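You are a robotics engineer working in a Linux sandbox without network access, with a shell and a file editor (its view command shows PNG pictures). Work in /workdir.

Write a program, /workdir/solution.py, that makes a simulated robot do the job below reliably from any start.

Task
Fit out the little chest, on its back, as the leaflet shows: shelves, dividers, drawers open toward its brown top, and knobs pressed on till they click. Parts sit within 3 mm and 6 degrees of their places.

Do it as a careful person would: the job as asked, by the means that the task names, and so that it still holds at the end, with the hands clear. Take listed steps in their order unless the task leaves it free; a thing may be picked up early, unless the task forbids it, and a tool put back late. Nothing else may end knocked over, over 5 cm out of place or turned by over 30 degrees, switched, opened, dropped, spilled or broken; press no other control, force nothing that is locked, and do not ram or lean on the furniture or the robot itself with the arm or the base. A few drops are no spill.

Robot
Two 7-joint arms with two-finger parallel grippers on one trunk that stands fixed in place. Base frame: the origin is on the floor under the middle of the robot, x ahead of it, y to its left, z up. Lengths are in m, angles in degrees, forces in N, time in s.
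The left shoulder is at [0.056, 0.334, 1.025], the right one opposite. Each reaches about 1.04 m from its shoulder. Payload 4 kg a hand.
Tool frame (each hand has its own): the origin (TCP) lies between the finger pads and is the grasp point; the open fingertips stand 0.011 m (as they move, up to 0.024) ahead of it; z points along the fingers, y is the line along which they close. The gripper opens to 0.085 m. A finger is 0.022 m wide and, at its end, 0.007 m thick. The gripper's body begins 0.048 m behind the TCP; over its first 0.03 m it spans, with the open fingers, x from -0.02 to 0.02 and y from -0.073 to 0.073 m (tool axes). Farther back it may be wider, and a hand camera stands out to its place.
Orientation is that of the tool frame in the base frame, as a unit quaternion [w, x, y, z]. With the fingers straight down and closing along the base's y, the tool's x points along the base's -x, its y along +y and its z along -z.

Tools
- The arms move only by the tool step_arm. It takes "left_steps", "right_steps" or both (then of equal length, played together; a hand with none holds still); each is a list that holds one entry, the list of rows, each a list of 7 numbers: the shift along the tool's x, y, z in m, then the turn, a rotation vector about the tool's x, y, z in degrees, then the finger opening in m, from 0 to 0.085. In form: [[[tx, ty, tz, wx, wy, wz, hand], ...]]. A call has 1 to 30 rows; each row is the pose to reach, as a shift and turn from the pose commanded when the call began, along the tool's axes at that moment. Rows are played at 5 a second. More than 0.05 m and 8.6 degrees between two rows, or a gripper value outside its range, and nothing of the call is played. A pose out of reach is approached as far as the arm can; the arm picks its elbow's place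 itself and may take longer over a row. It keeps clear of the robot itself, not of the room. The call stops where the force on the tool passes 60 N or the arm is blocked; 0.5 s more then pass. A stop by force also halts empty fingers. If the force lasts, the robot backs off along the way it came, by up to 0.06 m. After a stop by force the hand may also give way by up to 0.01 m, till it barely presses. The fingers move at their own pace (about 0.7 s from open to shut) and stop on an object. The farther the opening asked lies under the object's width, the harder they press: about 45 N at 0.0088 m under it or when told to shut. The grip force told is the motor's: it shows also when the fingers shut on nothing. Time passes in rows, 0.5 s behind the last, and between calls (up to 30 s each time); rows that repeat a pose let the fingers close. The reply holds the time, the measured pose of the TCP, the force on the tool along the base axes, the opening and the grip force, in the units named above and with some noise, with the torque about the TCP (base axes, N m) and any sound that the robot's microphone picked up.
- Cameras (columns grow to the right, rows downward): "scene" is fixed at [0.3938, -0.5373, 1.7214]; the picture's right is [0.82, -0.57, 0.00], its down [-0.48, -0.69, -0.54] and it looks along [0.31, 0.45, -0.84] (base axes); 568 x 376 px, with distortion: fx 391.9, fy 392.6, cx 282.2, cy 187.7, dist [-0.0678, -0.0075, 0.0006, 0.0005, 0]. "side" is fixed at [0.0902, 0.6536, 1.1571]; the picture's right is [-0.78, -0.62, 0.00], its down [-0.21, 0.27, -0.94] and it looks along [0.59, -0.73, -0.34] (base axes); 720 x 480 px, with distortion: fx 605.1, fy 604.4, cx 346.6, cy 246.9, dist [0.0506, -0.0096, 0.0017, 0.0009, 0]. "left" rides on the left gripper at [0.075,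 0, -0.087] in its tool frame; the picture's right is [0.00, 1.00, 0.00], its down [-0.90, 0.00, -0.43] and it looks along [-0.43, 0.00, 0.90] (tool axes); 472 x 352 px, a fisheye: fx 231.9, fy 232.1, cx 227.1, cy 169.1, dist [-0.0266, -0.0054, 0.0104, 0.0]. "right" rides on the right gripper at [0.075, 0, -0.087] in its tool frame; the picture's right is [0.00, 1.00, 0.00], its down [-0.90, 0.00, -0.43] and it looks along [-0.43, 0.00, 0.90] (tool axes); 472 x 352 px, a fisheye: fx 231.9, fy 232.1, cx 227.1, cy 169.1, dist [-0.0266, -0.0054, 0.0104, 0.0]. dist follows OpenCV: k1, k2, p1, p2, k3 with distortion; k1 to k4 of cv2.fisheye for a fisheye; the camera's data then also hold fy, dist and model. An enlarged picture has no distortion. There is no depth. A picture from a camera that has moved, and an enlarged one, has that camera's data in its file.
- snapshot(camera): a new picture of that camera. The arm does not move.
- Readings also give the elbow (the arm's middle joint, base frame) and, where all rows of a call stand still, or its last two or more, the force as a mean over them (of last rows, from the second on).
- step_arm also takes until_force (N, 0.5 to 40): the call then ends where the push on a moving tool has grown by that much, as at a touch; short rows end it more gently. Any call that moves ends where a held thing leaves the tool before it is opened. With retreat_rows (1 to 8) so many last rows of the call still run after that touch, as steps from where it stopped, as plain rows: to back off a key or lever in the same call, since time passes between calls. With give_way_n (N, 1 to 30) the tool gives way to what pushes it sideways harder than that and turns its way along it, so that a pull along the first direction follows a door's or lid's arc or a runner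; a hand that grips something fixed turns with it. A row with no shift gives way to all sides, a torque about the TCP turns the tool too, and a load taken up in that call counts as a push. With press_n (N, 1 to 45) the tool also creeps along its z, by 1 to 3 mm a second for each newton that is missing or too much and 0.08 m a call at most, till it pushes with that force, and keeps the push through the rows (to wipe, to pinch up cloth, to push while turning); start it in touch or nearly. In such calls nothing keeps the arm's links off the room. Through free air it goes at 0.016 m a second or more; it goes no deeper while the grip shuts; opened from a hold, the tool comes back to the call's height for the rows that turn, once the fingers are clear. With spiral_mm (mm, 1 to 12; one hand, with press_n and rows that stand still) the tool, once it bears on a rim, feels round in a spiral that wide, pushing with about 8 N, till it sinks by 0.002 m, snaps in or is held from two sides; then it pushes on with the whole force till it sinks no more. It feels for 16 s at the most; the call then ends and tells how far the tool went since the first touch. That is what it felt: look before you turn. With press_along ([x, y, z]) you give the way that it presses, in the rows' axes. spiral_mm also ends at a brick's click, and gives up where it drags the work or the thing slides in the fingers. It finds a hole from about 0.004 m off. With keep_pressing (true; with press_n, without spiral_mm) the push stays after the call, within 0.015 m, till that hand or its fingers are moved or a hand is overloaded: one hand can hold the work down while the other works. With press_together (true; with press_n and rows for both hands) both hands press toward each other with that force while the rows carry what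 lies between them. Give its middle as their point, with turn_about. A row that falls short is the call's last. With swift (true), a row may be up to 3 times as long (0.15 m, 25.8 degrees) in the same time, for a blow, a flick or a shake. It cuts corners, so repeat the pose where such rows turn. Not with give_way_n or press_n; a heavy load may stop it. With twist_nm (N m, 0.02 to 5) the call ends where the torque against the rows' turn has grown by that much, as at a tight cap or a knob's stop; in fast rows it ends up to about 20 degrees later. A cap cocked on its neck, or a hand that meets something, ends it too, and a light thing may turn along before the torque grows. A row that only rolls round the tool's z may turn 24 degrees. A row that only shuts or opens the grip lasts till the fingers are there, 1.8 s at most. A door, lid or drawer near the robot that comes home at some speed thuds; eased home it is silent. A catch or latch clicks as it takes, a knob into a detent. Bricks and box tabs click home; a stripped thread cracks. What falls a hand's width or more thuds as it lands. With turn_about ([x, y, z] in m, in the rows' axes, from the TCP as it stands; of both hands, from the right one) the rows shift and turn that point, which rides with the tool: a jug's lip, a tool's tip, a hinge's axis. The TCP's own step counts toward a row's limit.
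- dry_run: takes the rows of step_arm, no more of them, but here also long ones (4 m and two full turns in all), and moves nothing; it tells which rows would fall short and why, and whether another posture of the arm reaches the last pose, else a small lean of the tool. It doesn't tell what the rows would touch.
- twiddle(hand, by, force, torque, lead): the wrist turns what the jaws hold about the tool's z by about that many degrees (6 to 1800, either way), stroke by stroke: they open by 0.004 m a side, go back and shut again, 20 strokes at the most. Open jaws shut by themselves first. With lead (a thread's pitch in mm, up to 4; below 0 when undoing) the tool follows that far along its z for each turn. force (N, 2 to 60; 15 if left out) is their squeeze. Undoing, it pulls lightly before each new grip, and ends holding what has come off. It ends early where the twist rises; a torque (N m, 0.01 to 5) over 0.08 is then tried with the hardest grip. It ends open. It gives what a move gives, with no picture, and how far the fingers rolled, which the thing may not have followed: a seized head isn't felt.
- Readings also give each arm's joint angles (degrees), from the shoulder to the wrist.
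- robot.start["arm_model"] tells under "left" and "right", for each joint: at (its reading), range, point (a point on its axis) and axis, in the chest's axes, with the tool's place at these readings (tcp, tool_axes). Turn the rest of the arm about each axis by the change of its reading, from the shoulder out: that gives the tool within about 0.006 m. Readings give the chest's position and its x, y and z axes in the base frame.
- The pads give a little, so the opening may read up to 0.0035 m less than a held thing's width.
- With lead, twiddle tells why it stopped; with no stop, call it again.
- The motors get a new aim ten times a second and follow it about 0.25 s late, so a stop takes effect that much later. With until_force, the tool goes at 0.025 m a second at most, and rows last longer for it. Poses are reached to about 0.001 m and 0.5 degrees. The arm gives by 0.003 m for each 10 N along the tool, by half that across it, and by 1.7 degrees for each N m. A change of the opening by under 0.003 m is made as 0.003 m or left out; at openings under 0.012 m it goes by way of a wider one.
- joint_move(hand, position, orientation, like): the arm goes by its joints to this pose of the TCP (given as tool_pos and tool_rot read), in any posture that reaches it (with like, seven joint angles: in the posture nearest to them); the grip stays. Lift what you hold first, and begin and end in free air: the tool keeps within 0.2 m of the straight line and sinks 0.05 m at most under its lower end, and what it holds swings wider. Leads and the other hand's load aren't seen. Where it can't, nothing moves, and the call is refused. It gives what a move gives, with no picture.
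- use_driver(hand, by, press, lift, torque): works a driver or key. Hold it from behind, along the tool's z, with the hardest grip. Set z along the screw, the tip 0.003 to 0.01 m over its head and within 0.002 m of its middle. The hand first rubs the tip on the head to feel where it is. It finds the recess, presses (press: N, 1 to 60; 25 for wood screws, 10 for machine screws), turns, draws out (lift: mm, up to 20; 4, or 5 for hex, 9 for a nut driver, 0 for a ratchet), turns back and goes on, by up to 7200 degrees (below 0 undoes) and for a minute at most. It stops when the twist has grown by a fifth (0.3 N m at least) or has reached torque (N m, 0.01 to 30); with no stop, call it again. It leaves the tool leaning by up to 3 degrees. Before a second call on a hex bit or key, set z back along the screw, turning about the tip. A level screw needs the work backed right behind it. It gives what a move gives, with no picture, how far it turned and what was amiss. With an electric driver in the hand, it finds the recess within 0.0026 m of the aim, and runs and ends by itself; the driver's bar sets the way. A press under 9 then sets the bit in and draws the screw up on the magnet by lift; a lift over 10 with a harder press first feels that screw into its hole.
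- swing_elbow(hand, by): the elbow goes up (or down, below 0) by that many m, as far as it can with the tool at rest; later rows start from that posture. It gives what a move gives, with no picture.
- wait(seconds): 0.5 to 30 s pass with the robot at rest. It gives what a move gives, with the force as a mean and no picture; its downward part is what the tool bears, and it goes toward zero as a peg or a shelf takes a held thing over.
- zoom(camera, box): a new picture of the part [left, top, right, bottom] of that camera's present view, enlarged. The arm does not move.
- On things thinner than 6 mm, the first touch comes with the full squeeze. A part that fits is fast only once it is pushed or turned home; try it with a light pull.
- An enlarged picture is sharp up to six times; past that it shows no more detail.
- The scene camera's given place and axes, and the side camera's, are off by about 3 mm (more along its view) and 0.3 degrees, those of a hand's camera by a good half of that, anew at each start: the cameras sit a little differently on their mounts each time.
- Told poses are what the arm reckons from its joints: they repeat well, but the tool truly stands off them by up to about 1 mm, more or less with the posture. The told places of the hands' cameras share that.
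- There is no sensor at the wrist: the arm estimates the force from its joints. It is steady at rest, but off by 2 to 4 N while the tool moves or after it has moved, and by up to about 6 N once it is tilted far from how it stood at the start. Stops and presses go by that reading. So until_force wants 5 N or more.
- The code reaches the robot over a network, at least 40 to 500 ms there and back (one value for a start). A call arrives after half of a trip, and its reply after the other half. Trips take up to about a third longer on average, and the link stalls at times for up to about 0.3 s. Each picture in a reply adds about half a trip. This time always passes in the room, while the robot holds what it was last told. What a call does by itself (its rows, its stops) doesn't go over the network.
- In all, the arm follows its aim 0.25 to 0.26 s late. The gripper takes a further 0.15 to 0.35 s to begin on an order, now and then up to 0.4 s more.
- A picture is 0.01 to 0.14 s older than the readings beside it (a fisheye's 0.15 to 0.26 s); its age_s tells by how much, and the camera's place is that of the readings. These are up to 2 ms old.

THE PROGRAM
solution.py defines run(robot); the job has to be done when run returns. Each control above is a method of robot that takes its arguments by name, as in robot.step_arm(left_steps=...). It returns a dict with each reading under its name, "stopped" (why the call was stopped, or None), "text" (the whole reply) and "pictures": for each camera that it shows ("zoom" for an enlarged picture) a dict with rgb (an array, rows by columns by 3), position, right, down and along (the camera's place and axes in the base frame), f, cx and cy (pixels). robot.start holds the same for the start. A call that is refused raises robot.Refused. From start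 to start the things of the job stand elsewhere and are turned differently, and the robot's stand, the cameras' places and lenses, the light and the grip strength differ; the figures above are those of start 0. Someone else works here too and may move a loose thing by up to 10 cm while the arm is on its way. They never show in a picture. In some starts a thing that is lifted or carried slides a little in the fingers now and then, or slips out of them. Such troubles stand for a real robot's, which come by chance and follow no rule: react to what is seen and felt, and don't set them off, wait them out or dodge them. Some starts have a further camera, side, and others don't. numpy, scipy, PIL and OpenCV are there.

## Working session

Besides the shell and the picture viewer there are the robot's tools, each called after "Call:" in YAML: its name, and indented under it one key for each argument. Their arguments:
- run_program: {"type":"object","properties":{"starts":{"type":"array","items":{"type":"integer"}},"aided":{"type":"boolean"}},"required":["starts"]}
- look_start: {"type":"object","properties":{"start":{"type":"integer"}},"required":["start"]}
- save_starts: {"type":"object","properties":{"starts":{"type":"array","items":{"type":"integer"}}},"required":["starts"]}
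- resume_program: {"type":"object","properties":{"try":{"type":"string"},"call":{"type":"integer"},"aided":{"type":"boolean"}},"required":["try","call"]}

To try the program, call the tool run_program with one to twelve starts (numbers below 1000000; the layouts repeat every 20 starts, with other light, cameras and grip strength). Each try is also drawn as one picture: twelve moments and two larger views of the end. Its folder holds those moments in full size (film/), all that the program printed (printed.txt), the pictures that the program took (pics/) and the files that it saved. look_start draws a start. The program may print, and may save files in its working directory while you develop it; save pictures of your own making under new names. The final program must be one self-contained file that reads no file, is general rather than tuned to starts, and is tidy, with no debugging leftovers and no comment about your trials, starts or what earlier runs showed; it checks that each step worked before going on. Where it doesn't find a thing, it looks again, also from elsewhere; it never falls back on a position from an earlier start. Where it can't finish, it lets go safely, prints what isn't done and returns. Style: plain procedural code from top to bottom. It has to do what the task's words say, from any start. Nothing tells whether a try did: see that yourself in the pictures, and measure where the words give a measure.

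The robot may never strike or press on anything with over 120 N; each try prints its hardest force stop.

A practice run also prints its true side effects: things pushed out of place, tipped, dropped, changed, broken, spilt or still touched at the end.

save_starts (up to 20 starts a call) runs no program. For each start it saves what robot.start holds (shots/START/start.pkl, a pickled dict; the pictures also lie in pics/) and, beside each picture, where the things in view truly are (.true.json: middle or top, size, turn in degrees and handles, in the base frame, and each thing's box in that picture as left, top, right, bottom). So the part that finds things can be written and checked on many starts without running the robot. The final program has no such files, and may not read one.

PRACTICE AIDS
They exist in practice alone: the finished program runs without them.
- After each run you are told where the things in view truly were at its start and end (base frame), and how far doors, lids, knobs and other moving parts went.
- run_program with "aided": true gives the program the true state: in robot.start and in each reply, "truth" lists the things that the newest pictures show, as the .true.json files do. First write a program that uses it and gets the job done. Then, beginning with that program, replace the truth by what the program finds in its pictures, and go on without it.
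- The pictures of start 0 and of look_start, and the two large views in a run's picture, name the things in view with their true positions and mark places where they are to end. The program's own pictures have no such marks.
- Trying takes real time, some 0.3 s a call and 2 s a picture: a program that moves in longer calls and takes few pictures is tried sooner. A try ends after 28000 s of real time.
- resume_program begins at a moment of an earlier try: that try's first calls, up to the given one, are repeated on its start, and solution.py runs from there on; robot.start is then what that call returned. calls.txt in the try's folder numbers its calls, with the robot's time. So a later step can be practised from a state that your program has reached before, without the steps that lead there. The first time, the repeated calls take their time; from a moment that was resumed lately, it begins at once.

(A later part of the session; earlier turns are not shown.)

```bash
cd /workdir && ls && wc -l src/*.py && cat src/a_head.py
```

```text
base0.py
base1.py
dev.py
fitchest.py
mont.py
ov.py
pics
plantest.py
room.py
runs
shots
solution.py
src
start0
truth.py
v
vt.py
  496 src/a_head.py
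  352 src/b_vision.py
  231 src/c_find.py
  154 src/d_plan.py
   31 src/z_debug.py
 1264 total
"""Fit out the little chest as its leaflet shows: shelves, dividers, drawers, knobs.

Poses are 4 x 4 matrices in the base frame, lengths are in m, angles in degrees.
The chest's frame lies in the middle of its rim, x toward the brown top, z up.
A part's frame lies in its middle, z up as it sits in the chest; a drawer is open toward its +y.
"""
from functools import lru_cache
from types import SimpleNamespace

import cv2
import numpy as np
from scipy.optimize import least_squares
from scipy.spatial.transform import Rotation

X, Y, Z = np.eye(3)
HANDS = ("left", "right")

# The arms and hands.
UPPER_ARM, FOREARM, WRIST, STRETCH = 0.4208, 0.3144, 0.3095, 0.718
FULL_OPEN = 0.085
DOWN = np.diag([-1.0, 1.0, -1.0])

# The chest (half sizes) and the surfaces under it, from its rim.
INNER, OUTER, GROOVE_END, GROOVE, DEPTH = (0.0705, 0.081), (0.0815, 0.092), 0.086, 0.0034, 0.050
MAT_Z, TABLE_Z = -0.0615, -0.0705
MAT = ((-0.162, -0.42), (0.17, 0.42))
BENCH = ((-0.19, -0.60), (0.35, 0.50))
NOMINAL_RIM, RACK = 0.83, 0.010

# The parts, and the leaflet's steps: kind, colour, size, place in the chest.
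PLATE, WALL, PEG_RADIUS, PEG_HEIGHT = 0.0102, 0.004, 0.003, 0.008
HEAD_RADIUS, HEAD_HEIGHT, DOME, STEM_RADIUS = 0.009, 0.009, 0.0024, 0.0073
SHELF, DIVIDER, KNOB = (0.169, 0.006, 0.050), (0.042, 0.006, 0.056), (0.018, 0.018, 0.018)
SHELF_PLACES = [(0.0245, 0.0), (-0.0245, 0.0)]
DIVIDER_PLACES = [(0.049, -0.028), (0.049, 0.028), (0.0, 0.0)]
DRAWER_STEPS = [
    [("red", 0.0485, (0.049, 0.056)), ("yellow", 0.0485, (0.049, 0.0)), ("blue", 0.0485, (0.049, -0.056))],
    [("green", 0.0765, (0.0, 0.042)), ("pink", 0.0765, (0.0, -0.042)), ("purple", 0.1587, (-0.049, 0.0))],
]

S = SimpleNamespace()


# ---------------------------------------------------------------- geometry

def unit(v):
    return v / np.maximum(np.linalg.norm(v, axis=-1, keepdims=True), 1e-12)


def dot(a, b):
    return (a * b).sum(-1)


def turn(vector):
    """Rotation matrices for rotation vectors in degrees."""
    vector = np.asarray(vector, float)
    return Rotation.from_rotvec(vector.reshape(-1, 3), degrees=True).as_matrix().reshape(vector.shape + (3,))


def turn_of(R):
    """Rotation vectors in degrees for rotation matrices."""
    return Rotation.from_matrix(R.reshape(-1, 3, 3)).as_rotvec(degrees=True).reshape(R.shape[:-1])


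def about(axis, angles):
    return turn(np.multiply.outer(angles, axis))


def frame(position=(0, 0, 0), R=np.eye(3)):
    position = np.asarray(position, float)
    T = np.zeros(np.broadcast_shapes(position.shape[:-1], R.shape[:-2]) + (4, 4))
    T[..., :3, :3], T[..., :3, 3], T[..., 3, 3] = R, position, 1
    return T


def inverse(T):
    R = np.swapaxes(T[..., :3, :3], -1, -2)
    return frame(-(R @ T[..., :3, 3:])[..., 0], R)


def carry(T, points):
    """Points given in the frame T, in the frame that T is given in."""
    return points @ np.swapaxes(T[..., :3, :3], -1, -2) + T[..., None, :3, 3]


def shifted(T, by):
    return frame(T[..., :3, 3] + by, T[..., :3, :3])


def level(T):
    """The pose with the tilt taken out."""
    return frame(T[:3, 3], about(Z, np.degrees(np.arctan2(T[1, 0], T[0, 0]))))


def raised(T, by):
    return shifted(T, np.multiply.outer(by, Z))


def turned(T, vector, centre):
    R = turn(vector)
    return frame(centre + (R @ (T[..., :3, 3] - centre)[..., None])[..., 0], R @ T[..., :3, :3])


def apart(A, B):
    """Distance and angle between poses."""
    trace = (A[..., :3, :3] * B[..., :3, :3]).sum((-1, -2))
    return np.linalg.norm(A[..., :3, 3] - B[..., :3, 3], axis=-1), np.degrees(np.arccos(np.clip((trace - 1) / 2, -1, 1)))


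def between(A, B, share):
    share = np.asarray(share, float)[..., None]
    R = turn(share * turn_of(B[:3, :3] @ A[:3, :3].T)) @ A[:3, :3]
    return frame(A[:3, 3] + share * (B[:3, 3] - A[:3, 3]), R)


def grid(*ranges):
    return np.stack(np.meshgrid(*ranges, indexing="ij"), -1).reshape(-1, len(ranges))


def box(low, high, T=np.eye(4)):
    """A box as its pose and half sizes."""
    low, high = np.array(low, float), np.array(high, float)
    return T @ frame((low + high) / 2), np.abs(high - low) / 2


def skin(boxes, spacing):
    """Points on the surface of boxes."""
    points = []
    for T, half in boxes:
        inside = grid(*[np.linspace(-h, h, int(np.ceil(2 * h / spacing)) + 1) for h in half])
        points.append(carry(T, inside[(np.abs(inside) > half - 1e-9).any(1)]))
    return np.concatenate(points)


def gap(points, boxes, most=0.05):
    """The least distance of each cloud of points (..., n, 3) from the boxes, negative inside."""
    least = np.full(points.shape[:-2], most)
    if not points.size:
        return least
    low, high = points.min(-2), points.max(-2)
    for T, half in boxes:
        reach = np.abs(T[:3, :3]) @ half + most
        near = ((low < T[:3, 3] + reach) & (high > T[:3, 3] - reach)).all(-1)
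        if near.any():
            out = np.abs((points[near] - T[:3, 3]) @ T[:3, :3]) - half
            distance = np.sqrt((np.maximum(out, 0) ** 2).sum(-1)) + np.minimum(out.max(-1), 0)
            least[near] = np.minimum(least[near], distance.min(-1))
    return least


def hidden(eye, points, boxes, grow=0.0):
    """Which points the boxes hide from the eye."""
    covered = np.zeros(points.shape[:-1], bool)
    for T, half in boxes:
        start, ray = (eye - T[:3, 3]) @ T[:3, :3], (points - eye) @ T[:3, :3]
        ray = np.where(np.abs(ray) < 1e-9, 1e-9, ray)
        a, b = (-half - grow - start) / ray, (half + grow - start) / ray
        enter, leave = np.minimum(a, b).max(-1), np.maximum(a, b).min(-1)
        covered |= (enter < leave) & (enter > 0) & (enter < 0.99)
    return covered


# ---------------------------------------------------------------- what stands in the way

def fingertip(opening):
    """How far the fingertips stand ahead of the TCP."""
    return np.sqrt(0.05715 ** 2 - (opening / 2 - 0.0054) ** 2) - 0.0325


def finger_boxes(opening):
    tip, inner = fingertip(opening), opening / 2
    return [box((-0.011, side * inner, tip - 0.038), (0.011, side * (inner + thick), tip - short))
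            for side in (-1, 1) for thick, short in ((0.0075, 0), (0.014, 0.014))]


def body_boxes(opening):
    tip, inner = fingertip(opening), opening / 2
    boxes = [box((-0.02, -0.04, -0.08), (0.02, 0.04, -0.048)),
             box((-0.04, -0.042, -0.16), (0.04, 0.042, -0.08)),
             box((-0.057, -0.02, -0.122), (-0.04, 0.02, -0.082)),
             box((0.04, -0.047, -0.166), (0.08, 0.047, -0.136))]
    for side in (-1, 1):
        boxes.append(box((-0.02, side * (inner + 0.002), tip - 0.058), (0.02, side * min(inner + 0.033, 0.073), tip - 0.038)))
        boxes.append(box((-0.02, side * 0.005, -0.08), (0.02, side * min(inner + 0.058, 0.073), tip - 0.058)))
    return boxes


@lru_cache(None)
def hand_points(opening):
    """Points on the hand, its camera and the wrist, in the tool's frame."""
    camera = box((0.066, -0.016, -0.116), (0.099, 0.016, -0.08))
    wrist = box((-0.04, -0.04, -0.35), (0.04, 0.04, -0.19))
    return np.concatenate([skin(finger_boxes(opening), 0.012), skin(body_boxes(opening) + [camera], 0.04),
                           skin([wrist], 0.08)])


def chest_boxes(T):
    """The chest's walls, back, brown top and feet, and the battens that hold it."""
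    boxes = [box((-OUTER[0], -OUTER[1], MAT_Z), (OUTER[0], OUTER[1], -DEPTH), T),
             box((OUTER[0], -0.098, MAT_Z), (OUTER[0] + 0.007, 0.098, 0.002), T),
             box((-0.096, -0.052, MAT_Z), (0.102, 0.052, MAT_Z + 0.012), T),
             box((-0.05, -0.106, MAT_Z), (0.05, 0.106, MAT_Z + 0.012), T)]
    for side in (-1, 1):
        boxes.append(box((side * INNER[0], -OUTER[1], MAT_Z), (side * OUTER[0], OUTER[1], 0), T))
        boxes.append(box((-OUTER[0], side * INNER[1], MAT_Z), (OUTER[0], side * OUTER[1], 0), T))
        boxes.append(box((-0.104, side * 0.06, MAT_Z), (-OUTER[0], side * 0.084, -0.004), T))
    return boxes


def ground_boxes():
    return [box(MAT[0] + (TABLE_Z,), MAT[1] + (MAT_Z,), S.bench), box((-0.18, -0.62, -0.2), (0.6, 1.0, TABLE_Z), S.bench)]


def room_boxes():
    """The leaflet, the oven, the crockery and the wall round the bench."""
    easel = S.bench @ frame((0.183, 0, TABLE_Z), about(Y, 33))
    return [box((0, -0.12, 0), (0.15, 0.345, 0.32), easel),
            box((0.33, -0.48, TABLE_Z), (0.7, -0.11, 0.19), S.bench),
            box((0.23, 0.335, TABLE_Z), (0.7, 0.9, 0.03), S.bench),
            box((-1.0, -0.9, -0.8), (1.0, -0.615, 1.0), S.bench)]


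def part_boxes(part, pose):
    boxes = [(pose, part.half)]
    if part.kind == "knob":
        boxes = [(pose @ frame(R=R), part.half * (1, 0.42, 1)) for R in about(Z, np.arange(0, 180, 45))]
    if part.kind == "drawer":
        top = part.half[2]
        boxes.append(box((-PEG_RADIUS, -PEG_RADIUS, top), (PEG_RADIUS, PEG_RADIUS, top + PEG_HEIGHT), pose))
    return boxes


def loose_boxes(but=None):
    held = [load.part for load in S.load.values() if load]
    return [b for part in S.parts if part.pose is not None and part is not but and not any(part is h for h in held)
            for b in part_boxes(part, part.pose)]


def obstacles(but=None):
    """Everything that stands on the bench, without the bench itself."""
    if S.chest is None:
        return []
    return chest_boxes(S.chest) + room_boxes() + S.racks + loose_boxes(but)


# ---------------------------------------------------------------- the arms

def posture(hand, T):
    """Stretch, forearm direction and wrist angles of the arm at tool poses, with the elbow up."""
    arm = T[..., :3, 3] - WRIST * T[..., :3, 2] - S.shoulder[hand]
    stretch = np.linalg.norm(arm, axis=-1)
    way = unit(arm)
    up = unit(Z - way * way[..., 2:])
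    along = np.minimum((stretch ** 2 + UPPER_ARM ** 2 - FOREARM ** 2) / (2 * stretch), UPPER_ARM)
    height = np.sqrt(np.maximum(UPPER_ARM ** 2 - along ** 2, 0))
    forearm = unit(arm - way * along[..., None] - up * height[..., None])
    across = np.cross(way, up)
    bend = np.degrees(np.arccos(np.clip(dot(forearm, T[..., :3, 2]), -1, 1)))
    twist = np.degrees(np.arctan2(dot(across, T[..., :3, 2]), dot(np.cross(forearm, across), T[..., :3, 2])))
    roll = np.degrees(np.arctan2(dot(forearm, T[..., :3, 1]), dot(forearm, T[..., :3, 0])))
    return SimpleNamespace(stretch=stretch, forearm=forearm, bend=bend, twist=twist, roll=roll)


def strain(hand, T):
    """How awkward tool poses are for the arm; infinite where it can't take them."""
    arm = posture(hand, T)
    lean = np.degrees(np.arccos(np.clip(-T[..., 2, 2], -1, 1)))
    possible = ((arm.stretch > 0.3) & (arm.stretch < STRETCH) & (arm.bend > 22) & (arm.bend < 111)
                & (np.abs(arm.twist) < 100) & (np.abs(arm.roll) < 152) & (lean < 72))
    cost = (lean / 35) ** 2 + (arm.roll / 150) ** 4 + np.maximum(arm.stretch - 0.69, 0) * 20 + np.maximum(40 - arm.bend, 0) / 20
    return np.where(possible, cost, np.inf)


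def within_reach(hand, poses):
    """The poses, with the tool leaning outward where the arm is too short for them."""
    for _ in range(4):
        excess = np.maximum(posture(hand, poses).stretch - STRETCH - 0.002, 0)
        axis = unit(np.cross(poses[..., :3, 2], poses[..., :3, 3] - S.shoulder[hand]))
        poses = turned(poses, axis * np.degrees(excess / WRIST)[..., None], poses[..., :3, 3])
    return poses


def tool(hand):
    w, x, y, z = S.reading[hand + "_tool_rot"]
    return frame(S.arm_error[hand] + S.reading[hand + "_tool_pos"], Rotation.from_quat([x, y, z, w]).as_matrix())


def straight(start, goal, step=0.04, swing=7.5):
    distance, angle = apart(start, goal)
    count = int(max(distance / step, angle / swing)) + 1
    return list(between(start, goal, np.arange(1, count + 1) / count))


def sweep(hand, start, goal):
    """A dense way between two poses on which the wrist turns the way round that its joint allows."""
    share = np.linspace(0, 1, 80)[:, None]
    z = unit(start[:3, 2] + share * (goal[:3, 2] - start[:3, 2]))
    poses = frame(start[:3, 3] + share * (goal[:3, 3] - start[:3, 3]), np.stack([z, z, z], -1))
    forearm = posture(hand, poses).forearm
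    first, last = posture(hand, start).roll, posture(hand, goal).roll
    roll = np.radians(first + share * (last - first))
    outward = unit(forearm - z * dot(forearm, z)[:, None])
    x = outward * np.cos(roll) - np.cross(z, outward) * np.sin(roll)
    return frame(poses[:, :3, 3], np.stack([x, np.cross(z, x), z], -1))


def thinned(poses):
    """As few of the dense poses as the limits of a row allow."""
    kept = [poses[0]]
    for before, pose in zip(poses, poses[1:]):
        distance, angle = apart(kept[-1], pose)
        if (distance > 0.046 or angle > 8.0) and apart(kept[-1], before)[0] + apart(kept[-1], before)[1] > 1e-3:
            kept += straight(kept[-1], before, 0.047, 8.2)
    return kept[1:] + straight(kept[-1], poses[-1], 0.047, 8.2)


def play(hand, poses, opening=None, touching=False, **options):
    """Move the tool through the poses; False if the arm was stopped on the way."""
    if opening is not None:
        S.opening[hand] = float(np.clip(opening, 0, FULL_OPEN))
    for first in range(0, len(poses), 30):
        steps = inverse(S.aim[hand]) @ np.array(poses[first:first + 30])
        rows = np.c_[steps[:, :3, 3], turn_of(steps[:, :3, :3]), np.full(len(steps), S.opening[hand])]
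        S.reading = S.robot.step_arm(**{hand + "_steps": [rows.tolist()]}, **options)
        aim = poses[first:first + 30][-1]
        distance, angle = apart(aim, tool(hand))
        log_move(hand, aim, len(rows), touching, options)  #DBG
        if S.reading["stopped"]:
            S.aim[hand] = tool(hand)
            return False
        if touching:
            S.aim[hand] = aim
        else:
            S.aim[hand] = between(aim, tool(hand), 0.35 if distance < 0.0016 and angle < 0.8 else 1.0)
            if distance > 0.01 or angle > 5:
                return False
    return True


def move(hand, goal, opening=None, step=0.04, rest=0, **options):
    """Move the tool in a straight line and stay there for some rows."""
    return play(hand, straight(S.aim[hand], goal, step) + [goal] * rest, opening, **options)


def grip(hand, opening, touching=True):
    """Set the fingers' opening and tell the width that they reached."""
    play(hand, [S.aim[hand]], opening, touching)
    return S.reading[hand + "_grip_width"]


def route(hand, goal, opening):
    """Poses up, across and down to the goal, crossing just high enough to clear everything."""
    start, load = S.aim[hand], S.load[hand]
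    points = hand_points(max(opening, S.reading[hand + "_grip_width"]))
    if load:
        points = np.concatenate([points, carry(load.hold, skin([(np.eye(4), load.part.half)], 0.02))])
    boxes = obstacles() + (ground_boxes() if S.chest is not None else [])
    low = min(start[2, 3], goal[2, 3])
    best = None
    for height in low + np.arange(0, 0.22, 0.015):
        first, last = raised(start, max(height - start[2, 3], 0)), raised(goal, max(height - goal[2, 3], 0))
        across = within_reach(hand, sweep(hand, first, last))
        room = gap(carry(across[::3], points), boxes).min()
        if best is None or room > best[0] + 0.002:
            best = room, first, across, last
        if room > 0.016:
            break
    _, first, across, last = best
    up, down = (within_reach(hand, between(a, b, np.linspace(0, 1, 12))) for a, b in ((start, first), (last, goal)))
    rows = thinned(np.concatenate([[start], up])) if first[2, 3] > start[2, 3] else []
    rows += thinned(np.concatenate([rows[-1:] or [start], across]))
    if last[2, 3] > goal[2, 3]:
        rows += thinned(np.concatenate([rows[-1:], down]))
    return rows


def lift_elbow(hand):
    """Keep the elbow up, away from the wall and the trunk."""
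    wrist = S.aim[hand][:3, 3] - WRIST * S.aim[hand][:3, 2]
    sideways = unit(np.cross(Z, wrist - S.shoulder[hand]))
    if abs(dot(np.array(S.reading[hand + "_elbow"]) - S.shoulder[hand], sideways)) > 0.09:
        S.reading = S.robot.swing_elbow(hand=hand, by=0.1)
        log_move(hand, S.aim[hand], 0, False, {"swing": 1})  #DBG
        S.aim[hand] = tool(hand)


def rest_pose(hand):
    side = 1 if hand == "left" else -1
    return frame((0.42, side * 0.37, 1.04), about(Z, side * 100) @ DOWN)


def make_room(hand, goal):
    """Send the other arm to its own side if it is near the way."""
    other = HANDS[hand == "left"]
    side = 1 if other == "left" else -1
    own = max(side * S.aim[hand][1, 3], side * goal[1, 3], side * (goal[1, 3] - WRIST * goal[1, 2]))
    theirs = min(side * S.aim[other][1, 3], side * (S.aim[other][1, 3] - WRIST * S.aim[other][1, 2]))
    if theirs - own < 0.27 and apart(S.aim[other], rest_pose(other))[0] > 0.02:
        play(other, route(other, rest_pose(other), S.opening[other]))


def travel(hand, goal, opening=None, rest=1):
    """Take the tool to a pose in free air; False if it didn't get there."""
    make_room(hand, goal)
    for _ in range(3):
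        lift_elbow(hand)
        rows = route(hand, goal, S.opening[hand] if opening is None else opening)
        if play(hand, rows + rows[-1:] * rest, opening):
            return True
        if S.load[hand] and not holding(hand):
            return False
    return False


def holding(hand):
    """Whether the fingers still have their load between them."""
    load = S.load[hand]
    return load is not None and abs(S.reading[hand + "_grip_width"] - load.width) < 0.004


def wake(robot):
    S.robot, S.reading = robot, robot.start
    S.arm_error = {hand: np.zeros(3) for hand in HANDS}
    S.aim = {hand: tool(hand) for hand in HANDS}
    S.opening = {hand: FULL_OPEN for hand in HANDS}
    S.load = {hand: None for hand in HANDS}
    trunk = np.array(robot.start["chest position"])
    S.shoulder = {hand: trunk + robot.start["arm_model"][hand]["point"][1] for hand in HANDS}
    S.lens = {hand: robot.start["pictures"][hand] for hand in HANDS}
    S.mount = {hand: inverse(tool(hand)) @ told_camera(S.lens[hand]) for hand in HANDS}
    S.mount_error = {hand: np.eye(4) for hand in HANDS}
    S.chest, S.bench, S.parts, S.racks = None, None, [], []


# ---------------------------------------------------------------- taking pictures

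def told_camera(picture):
    u, _, v = np.linalg.svd(np.array([picture["right"], picture["down"], picture["along"]]).T)
    return frame(picture["position"], u @ v)


def picture(hand, points):
    """An enlarged picture from a hand's camera that takes in the points."""
    lens = S.lens[hand]
    local = carry(inverse(tool(hand) @ S.mount[hand]), np.asarray(points))
    radius = np.maximum(np.hypot(local[:, 0], local[:, 1]), 1e-9)
    pixels = local[:, :2] * (lens["f"] * np.arctan2(radius, local[:, 2]) / radius)[:, None] + (lens["cx"], lens["cy"])
    rows, columns = lens["rgb"].shape[:2]
    limit = 0.72 * lens["f"]
    least, most = (max(lens["cx"] - limit, 0), 0), (min(lens["cx"] + limit, columns - 1), min(lens["cy"] + 0.62 * lens["f"], rows - 1))
    low = np.clip(pixels.min(0), least, np.subtract(most, 60))
    high = np.clip(pixels.max(0), low + 60, most)
    shot = S.robot.zoom(camera=hand, box=[int(v) for v in (*low, *high)])["pictures"]["zoom"]
    view = SimpleNamespace(hand=hand, rgb=np.asarray(shot["rgb"]), told=told_camera(shot), f=shot["f"],
                           centre=np.array([shot["cx"], shot["cy"]]), opening=S.reading[hand + "_grip_width"], maps={})
    log_view(view)  #DBG
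    return view


def ball(centre, radius):
    return np.asarray(centre) + radius * unit(grid(*[(-1.0, 0.0, 1.0)] * 3))


def lookout(hands, point, distance, toward, roll):
    """A hand and its pose from which the camera sees the point from about one of the directions given."""
    angles = grid(np.arange(0, 360, 15), np.arange(-40, 61, 10), (-30, -15, 0, 15, 30))
    R = about(Z, angles[:, 0]) @ DOWN @ about(X, angles[:, 2]) @ about(Y, angles[:, 1])
    boxes = obstacles() + (ground_boxes() if S.chest is not None else [])
    best = None
    for hand in hands:
        sight = R @ S.mount[hand][:3, :3] @ unit(np.array([0, -0.25, 1]))
        poses = frame(point - distance * sight - R @ S.mount[hand][:3, 3], R)
        wrist = posture(hand, poses).roll
        effort = np.maximum(np.abs(wrist - posture(hand, S.aim[hand]).roll) / 200, apart(poses, S.aim[hand])[0])
        askew = np.degrees(np.arccos(np.clip(-sight @ unit(np.atleast_2d(toward)).T, -1, 1))).min(1)
        cost = 0.3 * strain(hand, poses) + 1.5 * effort + (askew / 14) ** 2
        if roll is not None:
            cost += ((wrist - roll) / 25) ** 2
        order = np.argsort(cost)[:120]
        eyes = (poses[order] @ S.mount[hand])[:, :3, 3]
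        walls = [b for b in boxes if gap(point[None], [b]) > 0.025]
        cost = cost[order] + 4 * np.array([hidden(eye, point, walls) for eye in eyes])
        cost[gap(carry(poses[order], hand_points(FULL_OPEN)), boxes) < 0.025] = np.inf
        if np.isfinite(cost.min()) and (best is None or cost.min() < best[0]):
            best = cost.min(), hand, poses[order[cost.argmin()]]
    return best and best[1:]


def look(hands, point, radius, distance, toward=Z, roll=None):
    """Go and take a picture of the point's surroundings; None if no hand can."""
    for scale in (1.0, 1.3, 1.7):
        found = lookout([hand for hand in hands if not S.load[hand]], point, distance * scale, toward, roll)
        if found:
            travel(*found, opening=FULL_OPEN, rest=2)
            return picture(found[0], ball(point, radius))
    return None
```

```bash
cd /workdir && cat src/b_vision.py
```

```text
# ---------------------------------------------------------------- how things look

# Middle hue, spread of hue, least and most saturation.
HUES = {"red": (2, 11, 0.3, 1), "yellow": (50, 12, 0.62, 1), "green": (122, 22, 0.32, 1), "blue": (222, 18, 0.17, 1),
        "purple": (274, 22, 0.17, 1), "pink": (333, 17, 0.14, 1), "wood": (33, 17, 0.26, 0.68)}
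BEVEL = 0.0005


def line(start, end, first, second, radius=0.0, crease=True):
    """Samples of an edge between faces with the normals given: point, direction, normals, rounding, whether it is a crease."""
    start, end = np.array(start, float), np.array(end, float)
    length = np.linalg.norm(end - start)
    share = np.linspace(0.0012 / length, 1 - 0.0012 / length, max(int(length / 0.0022), 2))[:, None]
    return [np.r_[point, (end - start) / length, first, second, radius, crease] for point in start + share * (end - start)]


def box_edges(low, high):
    edges, middle, half = [], (low + high) / 2, (high - low) / 2
    for k in range(3):
        along, a, b = np.roll(np.eye(3), -k, 0)
        for first, second in ((a, b), (a, -b), (-a, b), (-a, -b)):
            edges += line(middle + (first + second - along) * half, middle + (first + second + along) * half, first, second, BEVEL)
    return edges


def drum_edges(radius, low, high, ends, bevel=0.0002):
    """The outline of an upright cylinder, with the rims of the ends named."""
    edges = []
    for R in about(Z, np.arange(0, 360, 90)):
        corner = R @ (X + Y) * radius
        edges += line(corner + low * Z, corner + high * Z, R @ X, R @ Y, radius, False)
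    for R in about(Z, np.linspace(0, 360, int(12 + 3000 * radius), endpoint=False)):
        edges += [np.r_[R @ X * radius + (high if end > 0 else low) * Z, R @ Y, R @ X, end * Z, bevel, True] for end in ends]
    return edges


def box_faces(low, high, colour, spacing=0.007, weight=1.0):
    """Samples of a box's faces: point, normal and area, with the colour's name."""
    low, high = np.array(low, float), np.array(high, float)
    counts = np.ceil((high - low) / spacing).astype(int)
    middles = [a + (b - a) * (np.arange(n) + 0.5) / n for a, b, n in zip(low, high, counts)]
    faces = []
    for k in range(3):
        for side, level in ((-1, low[k]), (1, high[k])):
            points = grid(*[[level] if i == k else middles[i] for i in range(3)])
            area = np.prod(np.delete(high - low, k)) / len(points) * weight
            faces += [(np.r_[point, side * np.eye(3)[k], area], colour) for point in points]
    return faces


def shape(edges, faces, boxes):
    """A thing's looks, with the samples shuffled so that any part of them is spread all over it."""
    order = np.random.default_rng(0).permutation
    edges, faces = order(np.array(edges)), [faces[i] for i in order(len(faces))]
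    patches = np.array([face for face, _ in faces])
    names, colours = np.unique([colour for _, colour in faces], return_inverse=True)
    return SimpleNamespace(edge=edges[:, :3], along=edges[:, 3:6], first=edges[:, 6:9], second=edges[:, 9:12],
                           radius=edges[:, 12:13], crease=edges[:, 13] > 0, face=patches[:, :3], normal=patches[:, 3:6],
                           area=patches[:, 6] / patches[:, 6].sum(), names=names, colour=colours, boxes=boxes)


def chest_shape():
    edges, faces = [], []
    rows = [-INNER[0]] + [x + side * GROOVE for x, _ in sorted(SHELF_PLACES) for side in (-1, 1)] + [INNER[0]]
    edges += line((-OUTER[0], -OUTER[1], 0), (-OUTER[0], OUTER[1], 0), Z, -X)
    for side in (-1, 1):
        edges += line((side * INNER[0], -INNER[1], 0), (side * INNER[0], INNER[1], 0), Z, -side * X)
        edges += line((-OUTER[0], side * OUTER[1], 0), (OUTER[0], side * OUTER[1], 0), Z, side * Y)
        for k, (a, b) in enumerate(zip(rows, rows[1:])):
            y = side * (GROOVE_END if k % 2 else INNER[1])
            edges += line((a, y, 0), (b, y, 0), Z, -side * Y)
        for k, x in enumerate(rows[1:-1]):
            edges += line((x, side * INNER[1], 0), (x, side * GROOVE_END, 0), Z, -X if k % 2 else X)
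        for x, y in DIVIDER_PLACES:
            edges += line((x - 0.021, y + side * GROOVE, -DEPTH), (x + 0.021, y + side * GROOVE, -DEPTH), Z, -side * Y)
        faces += box_faces((side * 0.076 - 0.004, -0.09, -0.01), (side * 0.076 + 0.004, 0.09, 0), "white", 0.01)
        faces += box_faces((-0.07, side * 0.0865 - 0.004, -0.01), (0.07, side * 0.0865 + 0.004, 0), "white", 0.01)
    faces += box_faces((0.083, -0.095, -0.01), (0.087, 0.095, 0.002), "wood", 0.01, 4)
    return shape(edges, [face for face in faces if face[0][5] > 0], [])


def board_shape(half, standing=True, sunk=0.0):
    """A board, of which a rack hides so much; one that stands is lit on top and shaded on its sides."""
    low = sunk * Z - half
    faces = box_faces(low, half, "shaded" if standing else "wood", 0.008)
    if standing:
        faces = [face for face in faces if face[0][5] == 0] + [face for face in box_faces(low, half, "lit", 0.003, 5) if face[0][5] > 0]
    return shape(box_edges(low, half), faces, [(np.eye(4), half)])


def drawer_shape(half, colour):
    w, d, h = half
    joint = h - PLATE
    edges = box_edges(-half, half) + drum_edges(PEG_RADIUS, h, h + PEG_HEIGHT, (1,), 0.0012)
    for side in (-1, 1):
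        edges += line((-w, side * d, joint), (w, side * d, joint), side * Y, side * Y)
        edges += line((side * w, -d, joint), (side * w, d, joint), side * X, side * X)
        edges += line((side * (w - WALL), d, WALL - h), (side * (w - WALL), d, joint), Y, Y)
    edges += line((WALL - w, d, WALL - h), (w - WALL, d, WALL - h), Y, Y)
    faces = [face for face in box_faces((-w, -d, joint), half, colour, 0.006, 2.5) if face[0][5] >= 0]
    faces += [face for face in box_faces(-half, (w, d, joint), "wood", 0.01) if face[0][5] <= 0]
    return shape(edges, faces, [(np.eye(4), half)])


def knob_shape():
    top = KNOB[2] / 2
    neck = top - HEAD_HEIGHT
    edges = drum_edges(HEAD_RADIUS, neck, top - DOME, (-1, 1)) + drum_edges(STEM_RADIUS, -top, neck, (-1,))
    boxes = [box((-0.96 * radius, -0.26 * radius, low), (0.96 * radius, 0.26 * radius, high), frame(R=R))
             for radius, low, high in ((HEAD_RADIUS, neck, top - DOME), (STEM_RADIUS, -top, neck))
             for R in about(Z, np.arange(0, 180, 30))]
    return shape(edges, box_faces((-0.0055, -0.0055, -0.008), (0.0055, 0.0055, 0.007), "white", 0.004), boxes)


# ---------------------------------------------------------------- reading pictures

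def camera(view):
    return shifted(view.told, S.arm_error[view.hand]) @ S.mount_error[view.hand]


def hand_boxes(view):
    hand = shifted(view.told, S.arm_error[view.hand]) @ inverse(S.mount[view.hand])
    return [(hand @ T, half) for T, half in finger_boxes(view.opening) + body_boxes(view.opening)]


def unhidden(view):
    """1 for the pixels that the hand and the room's things leave free, 0 for the others."""
    if "free" not in view.maps:
        rows, columns = view.rgb.shape[:2]
        pixels = grid(np.arange(2, rows, 4), np.arange(2, columns, 4))[:, ::-1]
        T = camera(view)
        rays = np.c_[(pixels - view.centre) / view.f, np.ones(len(pixels))] @ T[:3, :3].T
        ends = T[:3, 3] + rays * ((T[2, 3] - NOMINAL_RIM) / np.maximum(-rays[:, 2], 0.05))[:, None]
        covered = hidden(T[:3, 3], T[:3, 3] + 0.2 * rays, hand_boxes(view), 0.001)
        if S.bench is not None:
            covered |= hidden(T[:3, 3], ends, room_boxes())
        view.maps["free"] = cv2.resize(np.float32(~covered).reshape(-1, len(range(2, columns, 4))), (columns, rows))
    return view.maps["free"]


def paint(view, colour):
    """1 for the pixels of a colour, -1 for others, 0 where glare or the hand hides it."""
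    if colour not in view.maps:
        rgb = cv2.GaussianBlur(np.float32(view.rgb) / 255, (0, 0), 0.8)
        hue, saturation, value = cv2.split(cv2.cvtColor(rgb, cv2.COLOR_RGB2HSV))
        greenish = (rgb[..., 1] - (rgb[..., 0] + rgb[..., 2]) / 2) / (value + 0.01)
        white = (saturation < 0.21) & (greenish < 0.05) & (value > 0.3)
        if colour == "white":
            found = np.where(white, 1, -1)
        elif colour in ("lit", "shaded"):
            wood = np.float32(paint(view, "wood") > 0)
            around = [cv2.GaussianBlur(image, (0, 0), 0.05 * view.f) + 1e-6 for image in (wood * value, wood)]
            light = np.tanh(7 * (value * around[1] / around[0] - 1))
            found = np.where(wood > 0, light if colour == "lit" else -light, -1)
        else:
            middle, spread, least, most = HUES[colour]
            match = (np.abs((hue - middle + 180) % 360 - 180) < spread) & (saturation > least) & (saturation <= most)
            found = np.where(match & (value > 0.06), 1, np.where(white & (colour != "wood"), 0.4, -1))
        view.maps[colour] = np.float32(found) * unhidden(view)
    return view.maps[colour]


def shades(view):
    """The picture without its finest grain."""
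    if "shades" not in view.maps:
        view.maps["shades"] = cv2.GaussianBlur(np.float32(view.rgb), (0, 0), 0.7)
    return view.maps["shades"]


def ridges(view, blur):
    """The edges of the picture as vectors of twice their angle, spread over so many pixels."""
    level = int(np.clip(np.round(2 * np.log2(max(blur, 1))), 0, 8))
    if level not in view.maps:
        across, down = (cv2.Sobel(np.log(shades(view) + 40), -1, k, 1 - k, scale=0.125) for k in (1, 0))
        xx, yy, xy = (across * across).mean(2), (down * down).mean(2), (across * down).mean(2)
        power = xx + yy
        scale = unhidden(view) / (cv2.dilate(power, np.ones((3, 3))) + 0.02 ** 2)
        sigma = 2 ** (level / 2)
        spread = cv2.GaussianBlur(np.dstack([(xx - yy) * scale, 2 * xy * scale]), (0, 0), sigma)
        view.maps[level] = np.tanh(spread * (0.5 + sigma))
    return view.maps[level]


def pixel_index(view, local):
    """Rows and columns of points given in the camera's frame, and whether they lie in the picture."""
    pixels = np.rint(local[..., :2] / np.maximum(local[..., 2:], 0.01) * view.f + view.centre).astype(int)
    inside = np.clip(pixels, 0, np.array(view.rgb.shape[1::-1]) - 1)
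    return inside[..., 1], inside[..., 0], (inside == pixels).all(-1)


def likeness(looks, poses, views, blur, most=300):
    """How well a thing at each of the poses agrees with the pictures' colours and edges."""
    total, count = np.zeros((2, len(poses)))
    creases = np.flatnonzero(looks.crease)[:most]
    edge, along, first, second = (a[creases] for a in (looks.edge, looks.along, looks.first, looks.second))
    face, normal, area, colour = (a[:most] for a in (looks.face, looks.normal, looks.area, looks.colour))
    for view in views:
        row, column, inside = pixel_index(view, carry(inverse(camera(view)), poses[:, :3, 3]))
        if len(views) > 1 and not inside.any():
            continue
        count += inside * unhidden(view)[row, column]
        paints = np.array([paint(view, name) for name in looks.names])
        distance = np.linalg.norm(poses[:, :3, 3].mean(0) - camera(view)[:3, 3])
        directions = ridges(view, blur * view.f / distance)
        for start in range(0, len(poses), 500):
            T = inverse(camera(view)) @ poses[start:start + 500]
            eye = inverse(T)[:, :3, 3]
            local, way = carry(T, edge), along @ np.swapaxes(T[:, :3, :3], 1, 2)
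            du, dv = (way[..., k] - local[..., k] / np.maximum(local[..., 2], 0.01) * way[..., 2] for k in (0, 1))
            row, column, inside = pixel_index(view, local)
            seen = inside & ((eye @ first.T > dot(edge, first)) | (eye @ second.T > dot(edge, second)))
            found, length = directions[row, column], np.hypot(du, dv) + 1e-6
            sharp = (found[..., 0] * (dv * dv - du * du) - found[..., 1] * 2 * du * dv) / length ** 2
            row, column, inside = pixel_index(view, carry(T, face))
            facing = np.maximum(eye @ normal.T - dot(face, normal), 0) / np.linalg.norm(eye, axis=1)[:, None]
            total[start:start + 500] += (2 * (seen * np.minimum(length, 1) * (sharp - 0.1)).mean(1)
                                         + 2 * (inside * facing * paints[colour, row, column]) @ area / area.sum())
    return total / np.maximum(count, min(len(views), 2))


def edges_seen(looks, pose, view, reach, blockers):
    """For each visible sample of a thing's edges: its place, the way across it, how far off the picture has it, and a weight."""
    T = camera(view)
    eye = carry(inverse(pose), T[None, :3, 3])[0]
    sight = unit(eye - looks.edge + looks.radius * (looks.first + looks.second))
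    a, b = dot(sight, looks.first)[:, None], dot(sight, looks.second)[:, None]
    bulge = np.where(a * b < 0, unit(np.abs(b) * looks.first + np.abs(a) * looks.second), unit(looks.first + looks.second))
    own = looks.edge + looks.radius * (bulge - looks.first - looks.second)
    seen = (np.maximum(a, b)[:, 0] > 0.04) & (looks.crease | (a * b < 0)[:, 0])
    seen &= ~hidden(eye, own + 0.0006 * bulge + 0.001 * sight, looks.boxes)
    points, along = carry(pose, own[seen]), looks.along[seen] @ pose[:3, :3].T
    local = carry(inverse(T), points)
    pixels = local[:, :2] / np.maximum(local[:, 2:], 0.01) * view.f + view.centre
    across = np.cross(along, unit(points - T[:3, 3]))
    seen = ((pixels > 3) & (pixels < np.array(view.rgb.shape[1::-1]) - 4)).all(1) & (np.linalg.norm(across, axis=1) > 0.25)
    seen &= ~hidden(T[:3, 3], points, hand_boxes(view) + blockers, 0.0005)
    points, pixels, depth, across = points[seen], pixels[seen], local[seen, 2], unit(across[seen])
    if not len(points):
        return SimpleNamespace(points=points, across=across, offset=depth, weight=depth, pixel=depth, bloom=depth, pixels=pixels)
    slope = (across @ T[:3, :3])[:, :2]
    pixel = depth / view.f * np.linalg.norm(slope, axis=1)
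    normal = unit(slope)
    span = max(reach / np.median(pixel), 1.5)
    steps = np.arange(-np.ceil(span) - 1, np.ceil(span) + 1.1, 0.5)
    profile = 0
    for aside in (-2, -1, 0, 1, 2):
        probe = np.float32((pixels + aside * normal[:, ::-1] * (1, -1))[:, None] + steps[:, None] * normal[:, None])
        profile = profile + cv2.remap(shades(view), probe[..., 0], probe[..., 1], cv2.INTER_CUBIC, borderMode=cv2.BORDER_REPLICATE) / 5
    rise = np.sqrt(((profile[:, 2:] - profile[:, :-2]) ** 2).mean(2))
    before, here, after = rise[:, :-2], rise[:, 1:-1], rise[:, 2:]
    offsets = steps[2:-2] + 0.25 * np.clip((before - after) / np.minimum(before - 2 * here + after, -1e-9), -1, 1)
    contrast = here / (profile[:, 2:-2].mean(2) + 40)
    contrast *= (here >= before) & (here > after) & (contrast > 0.009)
    rows, best = np.arange(len(points)), (contrast / (contrast + 0.05) * np.exp(-0.7 * (offsets / span) ** 2)).argmax(1)
    burnt = np.clip((profile - 235) / 18, 0, 1).mean(2)
    bloom = burnt[rows, np.maximum(best - 3, 0)] - burnt[rows, np.minimum(best + 7, len(steps) - 1)]
    contrast = contrast[rows, best]
    return SimpleNamespace(points=points, across=across, offset=offsets[rows, best] * pixel, pixel=pixel, bloom=bloom * pixel,
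                           weight=contrast ** 2 / (contrast ** 2 + 0.018 ** 2), pixels=pixels)


def levers(found, T):
    """How a small shift and turn along the axes of the frame T move the edges across themselves."""
    across = found.across @ T[:3, :3]
    return np.c_[across, np.radians(np.cross(carry(inverse(T), found.points), across))]


def nudge(step):
    return frame(step[..., :3], turn(step[..., 3:]))


def difference(A, B):
    """The shift and turn from A to B along the axes of A."""
    T = inverse(A) @ B
    return np.concatenate([T[..., :3, 3], turn_of(T[..., :3, :3])], -1)


def gathered(found, *names):
    return [np.concatenate([getattr(f, name) for f in found]) for name in names]


def solve(lever, found, prior, spread, reach):
    """The step that puts the edges where the pictures have them; stray edges count little."""
    offset, weight, pixel, bloom = gathered(found, "offset", "weight", "pixel", "bloom")
    lever, prior, spread = np.c_[lever, bloom], np.r_[prior, 0.3], np.r_[spread, 0.3]
    noise = np.hypot(0.0003, 0.8 * pixel)
    step = np.zeros(len(spread))
    for width in reach * np.array([2, 1, 0.7, 0.5, 0.4]):
        trust = weight / noise ** 2 / (1 + ((offset - lever @ step) / np.maximum(width, 0.5 * noise)) ** 2)
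        step = np.linalg.solve((lever.T * trust) @ lever + np.diag(spread ** -2.0), (lever.T * trust) @ offset + prior / spread ** 2)
    log_solve(step, offset - lever @ step, weight, pixel)  #DBG
    return step[:-1]


def support(found):
    """The share of the edges in sight that the pictures bear out."""
    offset, weight, pixel, bloom = gathered(found, "offset", "weight", "pixel", "bloom")
    return (weight * np.exp(-((offset - 0.4 * bloom) / np.hypot(0.0005, pixel)) ** 2)).sum() / (len(offset) + 5)


def fit(looks, pose, views, spread, blockers=(), expected=None, reaches=(0.002, 0.0012, 0.0008, 0.0006)):
    """A thing's pose from its edges, held near the expected one by the spread, and the edges' support."""
    expected = pose if expected is None else expected
    for reach in reaches:
        found = [edges_seen(looks, pose, view, reach, list(blockers)) for view in views]
        lever = np.concatenate([levers(f, pose) for f in found])
        pose = pose @ nudge(solve(lever, found, difference(pose, expected), np.array(spread), reach))
    return pose, support([edges_seen(looks, pose, view, reaches[-1], list(blockers)) for view in views])


def home_in(looks, pose, views, spread, rounds=(0.003, 0.002, 0.0013, 0.001)):
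    """The likeliest pose near a given one, by ever closer samples."""
    random = np.random.default_rng(1)
    middle, width = np.zeros(6), np.array(spread, float)
    for blur in rounds:
        steps = np.r_[[middle], middle + random.normal(size=(160, 6)) * width]
        merit = likeness(looks, pose @ nudge(steps), views, blur, 160) - 0.004 * ((steps / spread) ** 2).sum(1)
        best = steps[np.argsort(-merit)[:10]]
        middle, width = best[:5].mean(0), 0.6 * best.std(0) + 0.25 * width
    return pose @ nudge(middle)


def distinct(poses, merit, count, distance=0.008, angle=25):
    """The best few of the poses that differ from each other."""
    kept = []
    poses = poses[np.argsort(-merit)]
    while len(poses) and len(kept) < count:
        kept.append(poses[0])
        far, turned_by = apart(poses, poses[0])
        poses = poses[(far > distance) | (turned_by > angle)]
    return kept


def sift(looks, poses, views, count, blur, allowed=None):
    """The few likeliest of very many poses, among those that are allowed."""
    for most, kept in ((25, 3000), (80, 400)):
        if len(poses) > kept:
            poses = poses[np.argsort(-likeness(looks, poses, views, blur, most))[:kept]]
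        if allowed:
            poses = poses[allowed(poses)]
    return distinct(poses, likeness(looks, poses, views, blur), count) if len(poses) else []


def coloured(points, views, colour):
    """In how many of the pictures each point has the colour."""
    count = np.zeros(points.shape[:-1])
    for view in views:
        row, column, inside = pixel_index(view, carry(inverse(camera(view)), points))
        count += inside & (paint(view, colour)[row, column] > 0.5)
    return count
```

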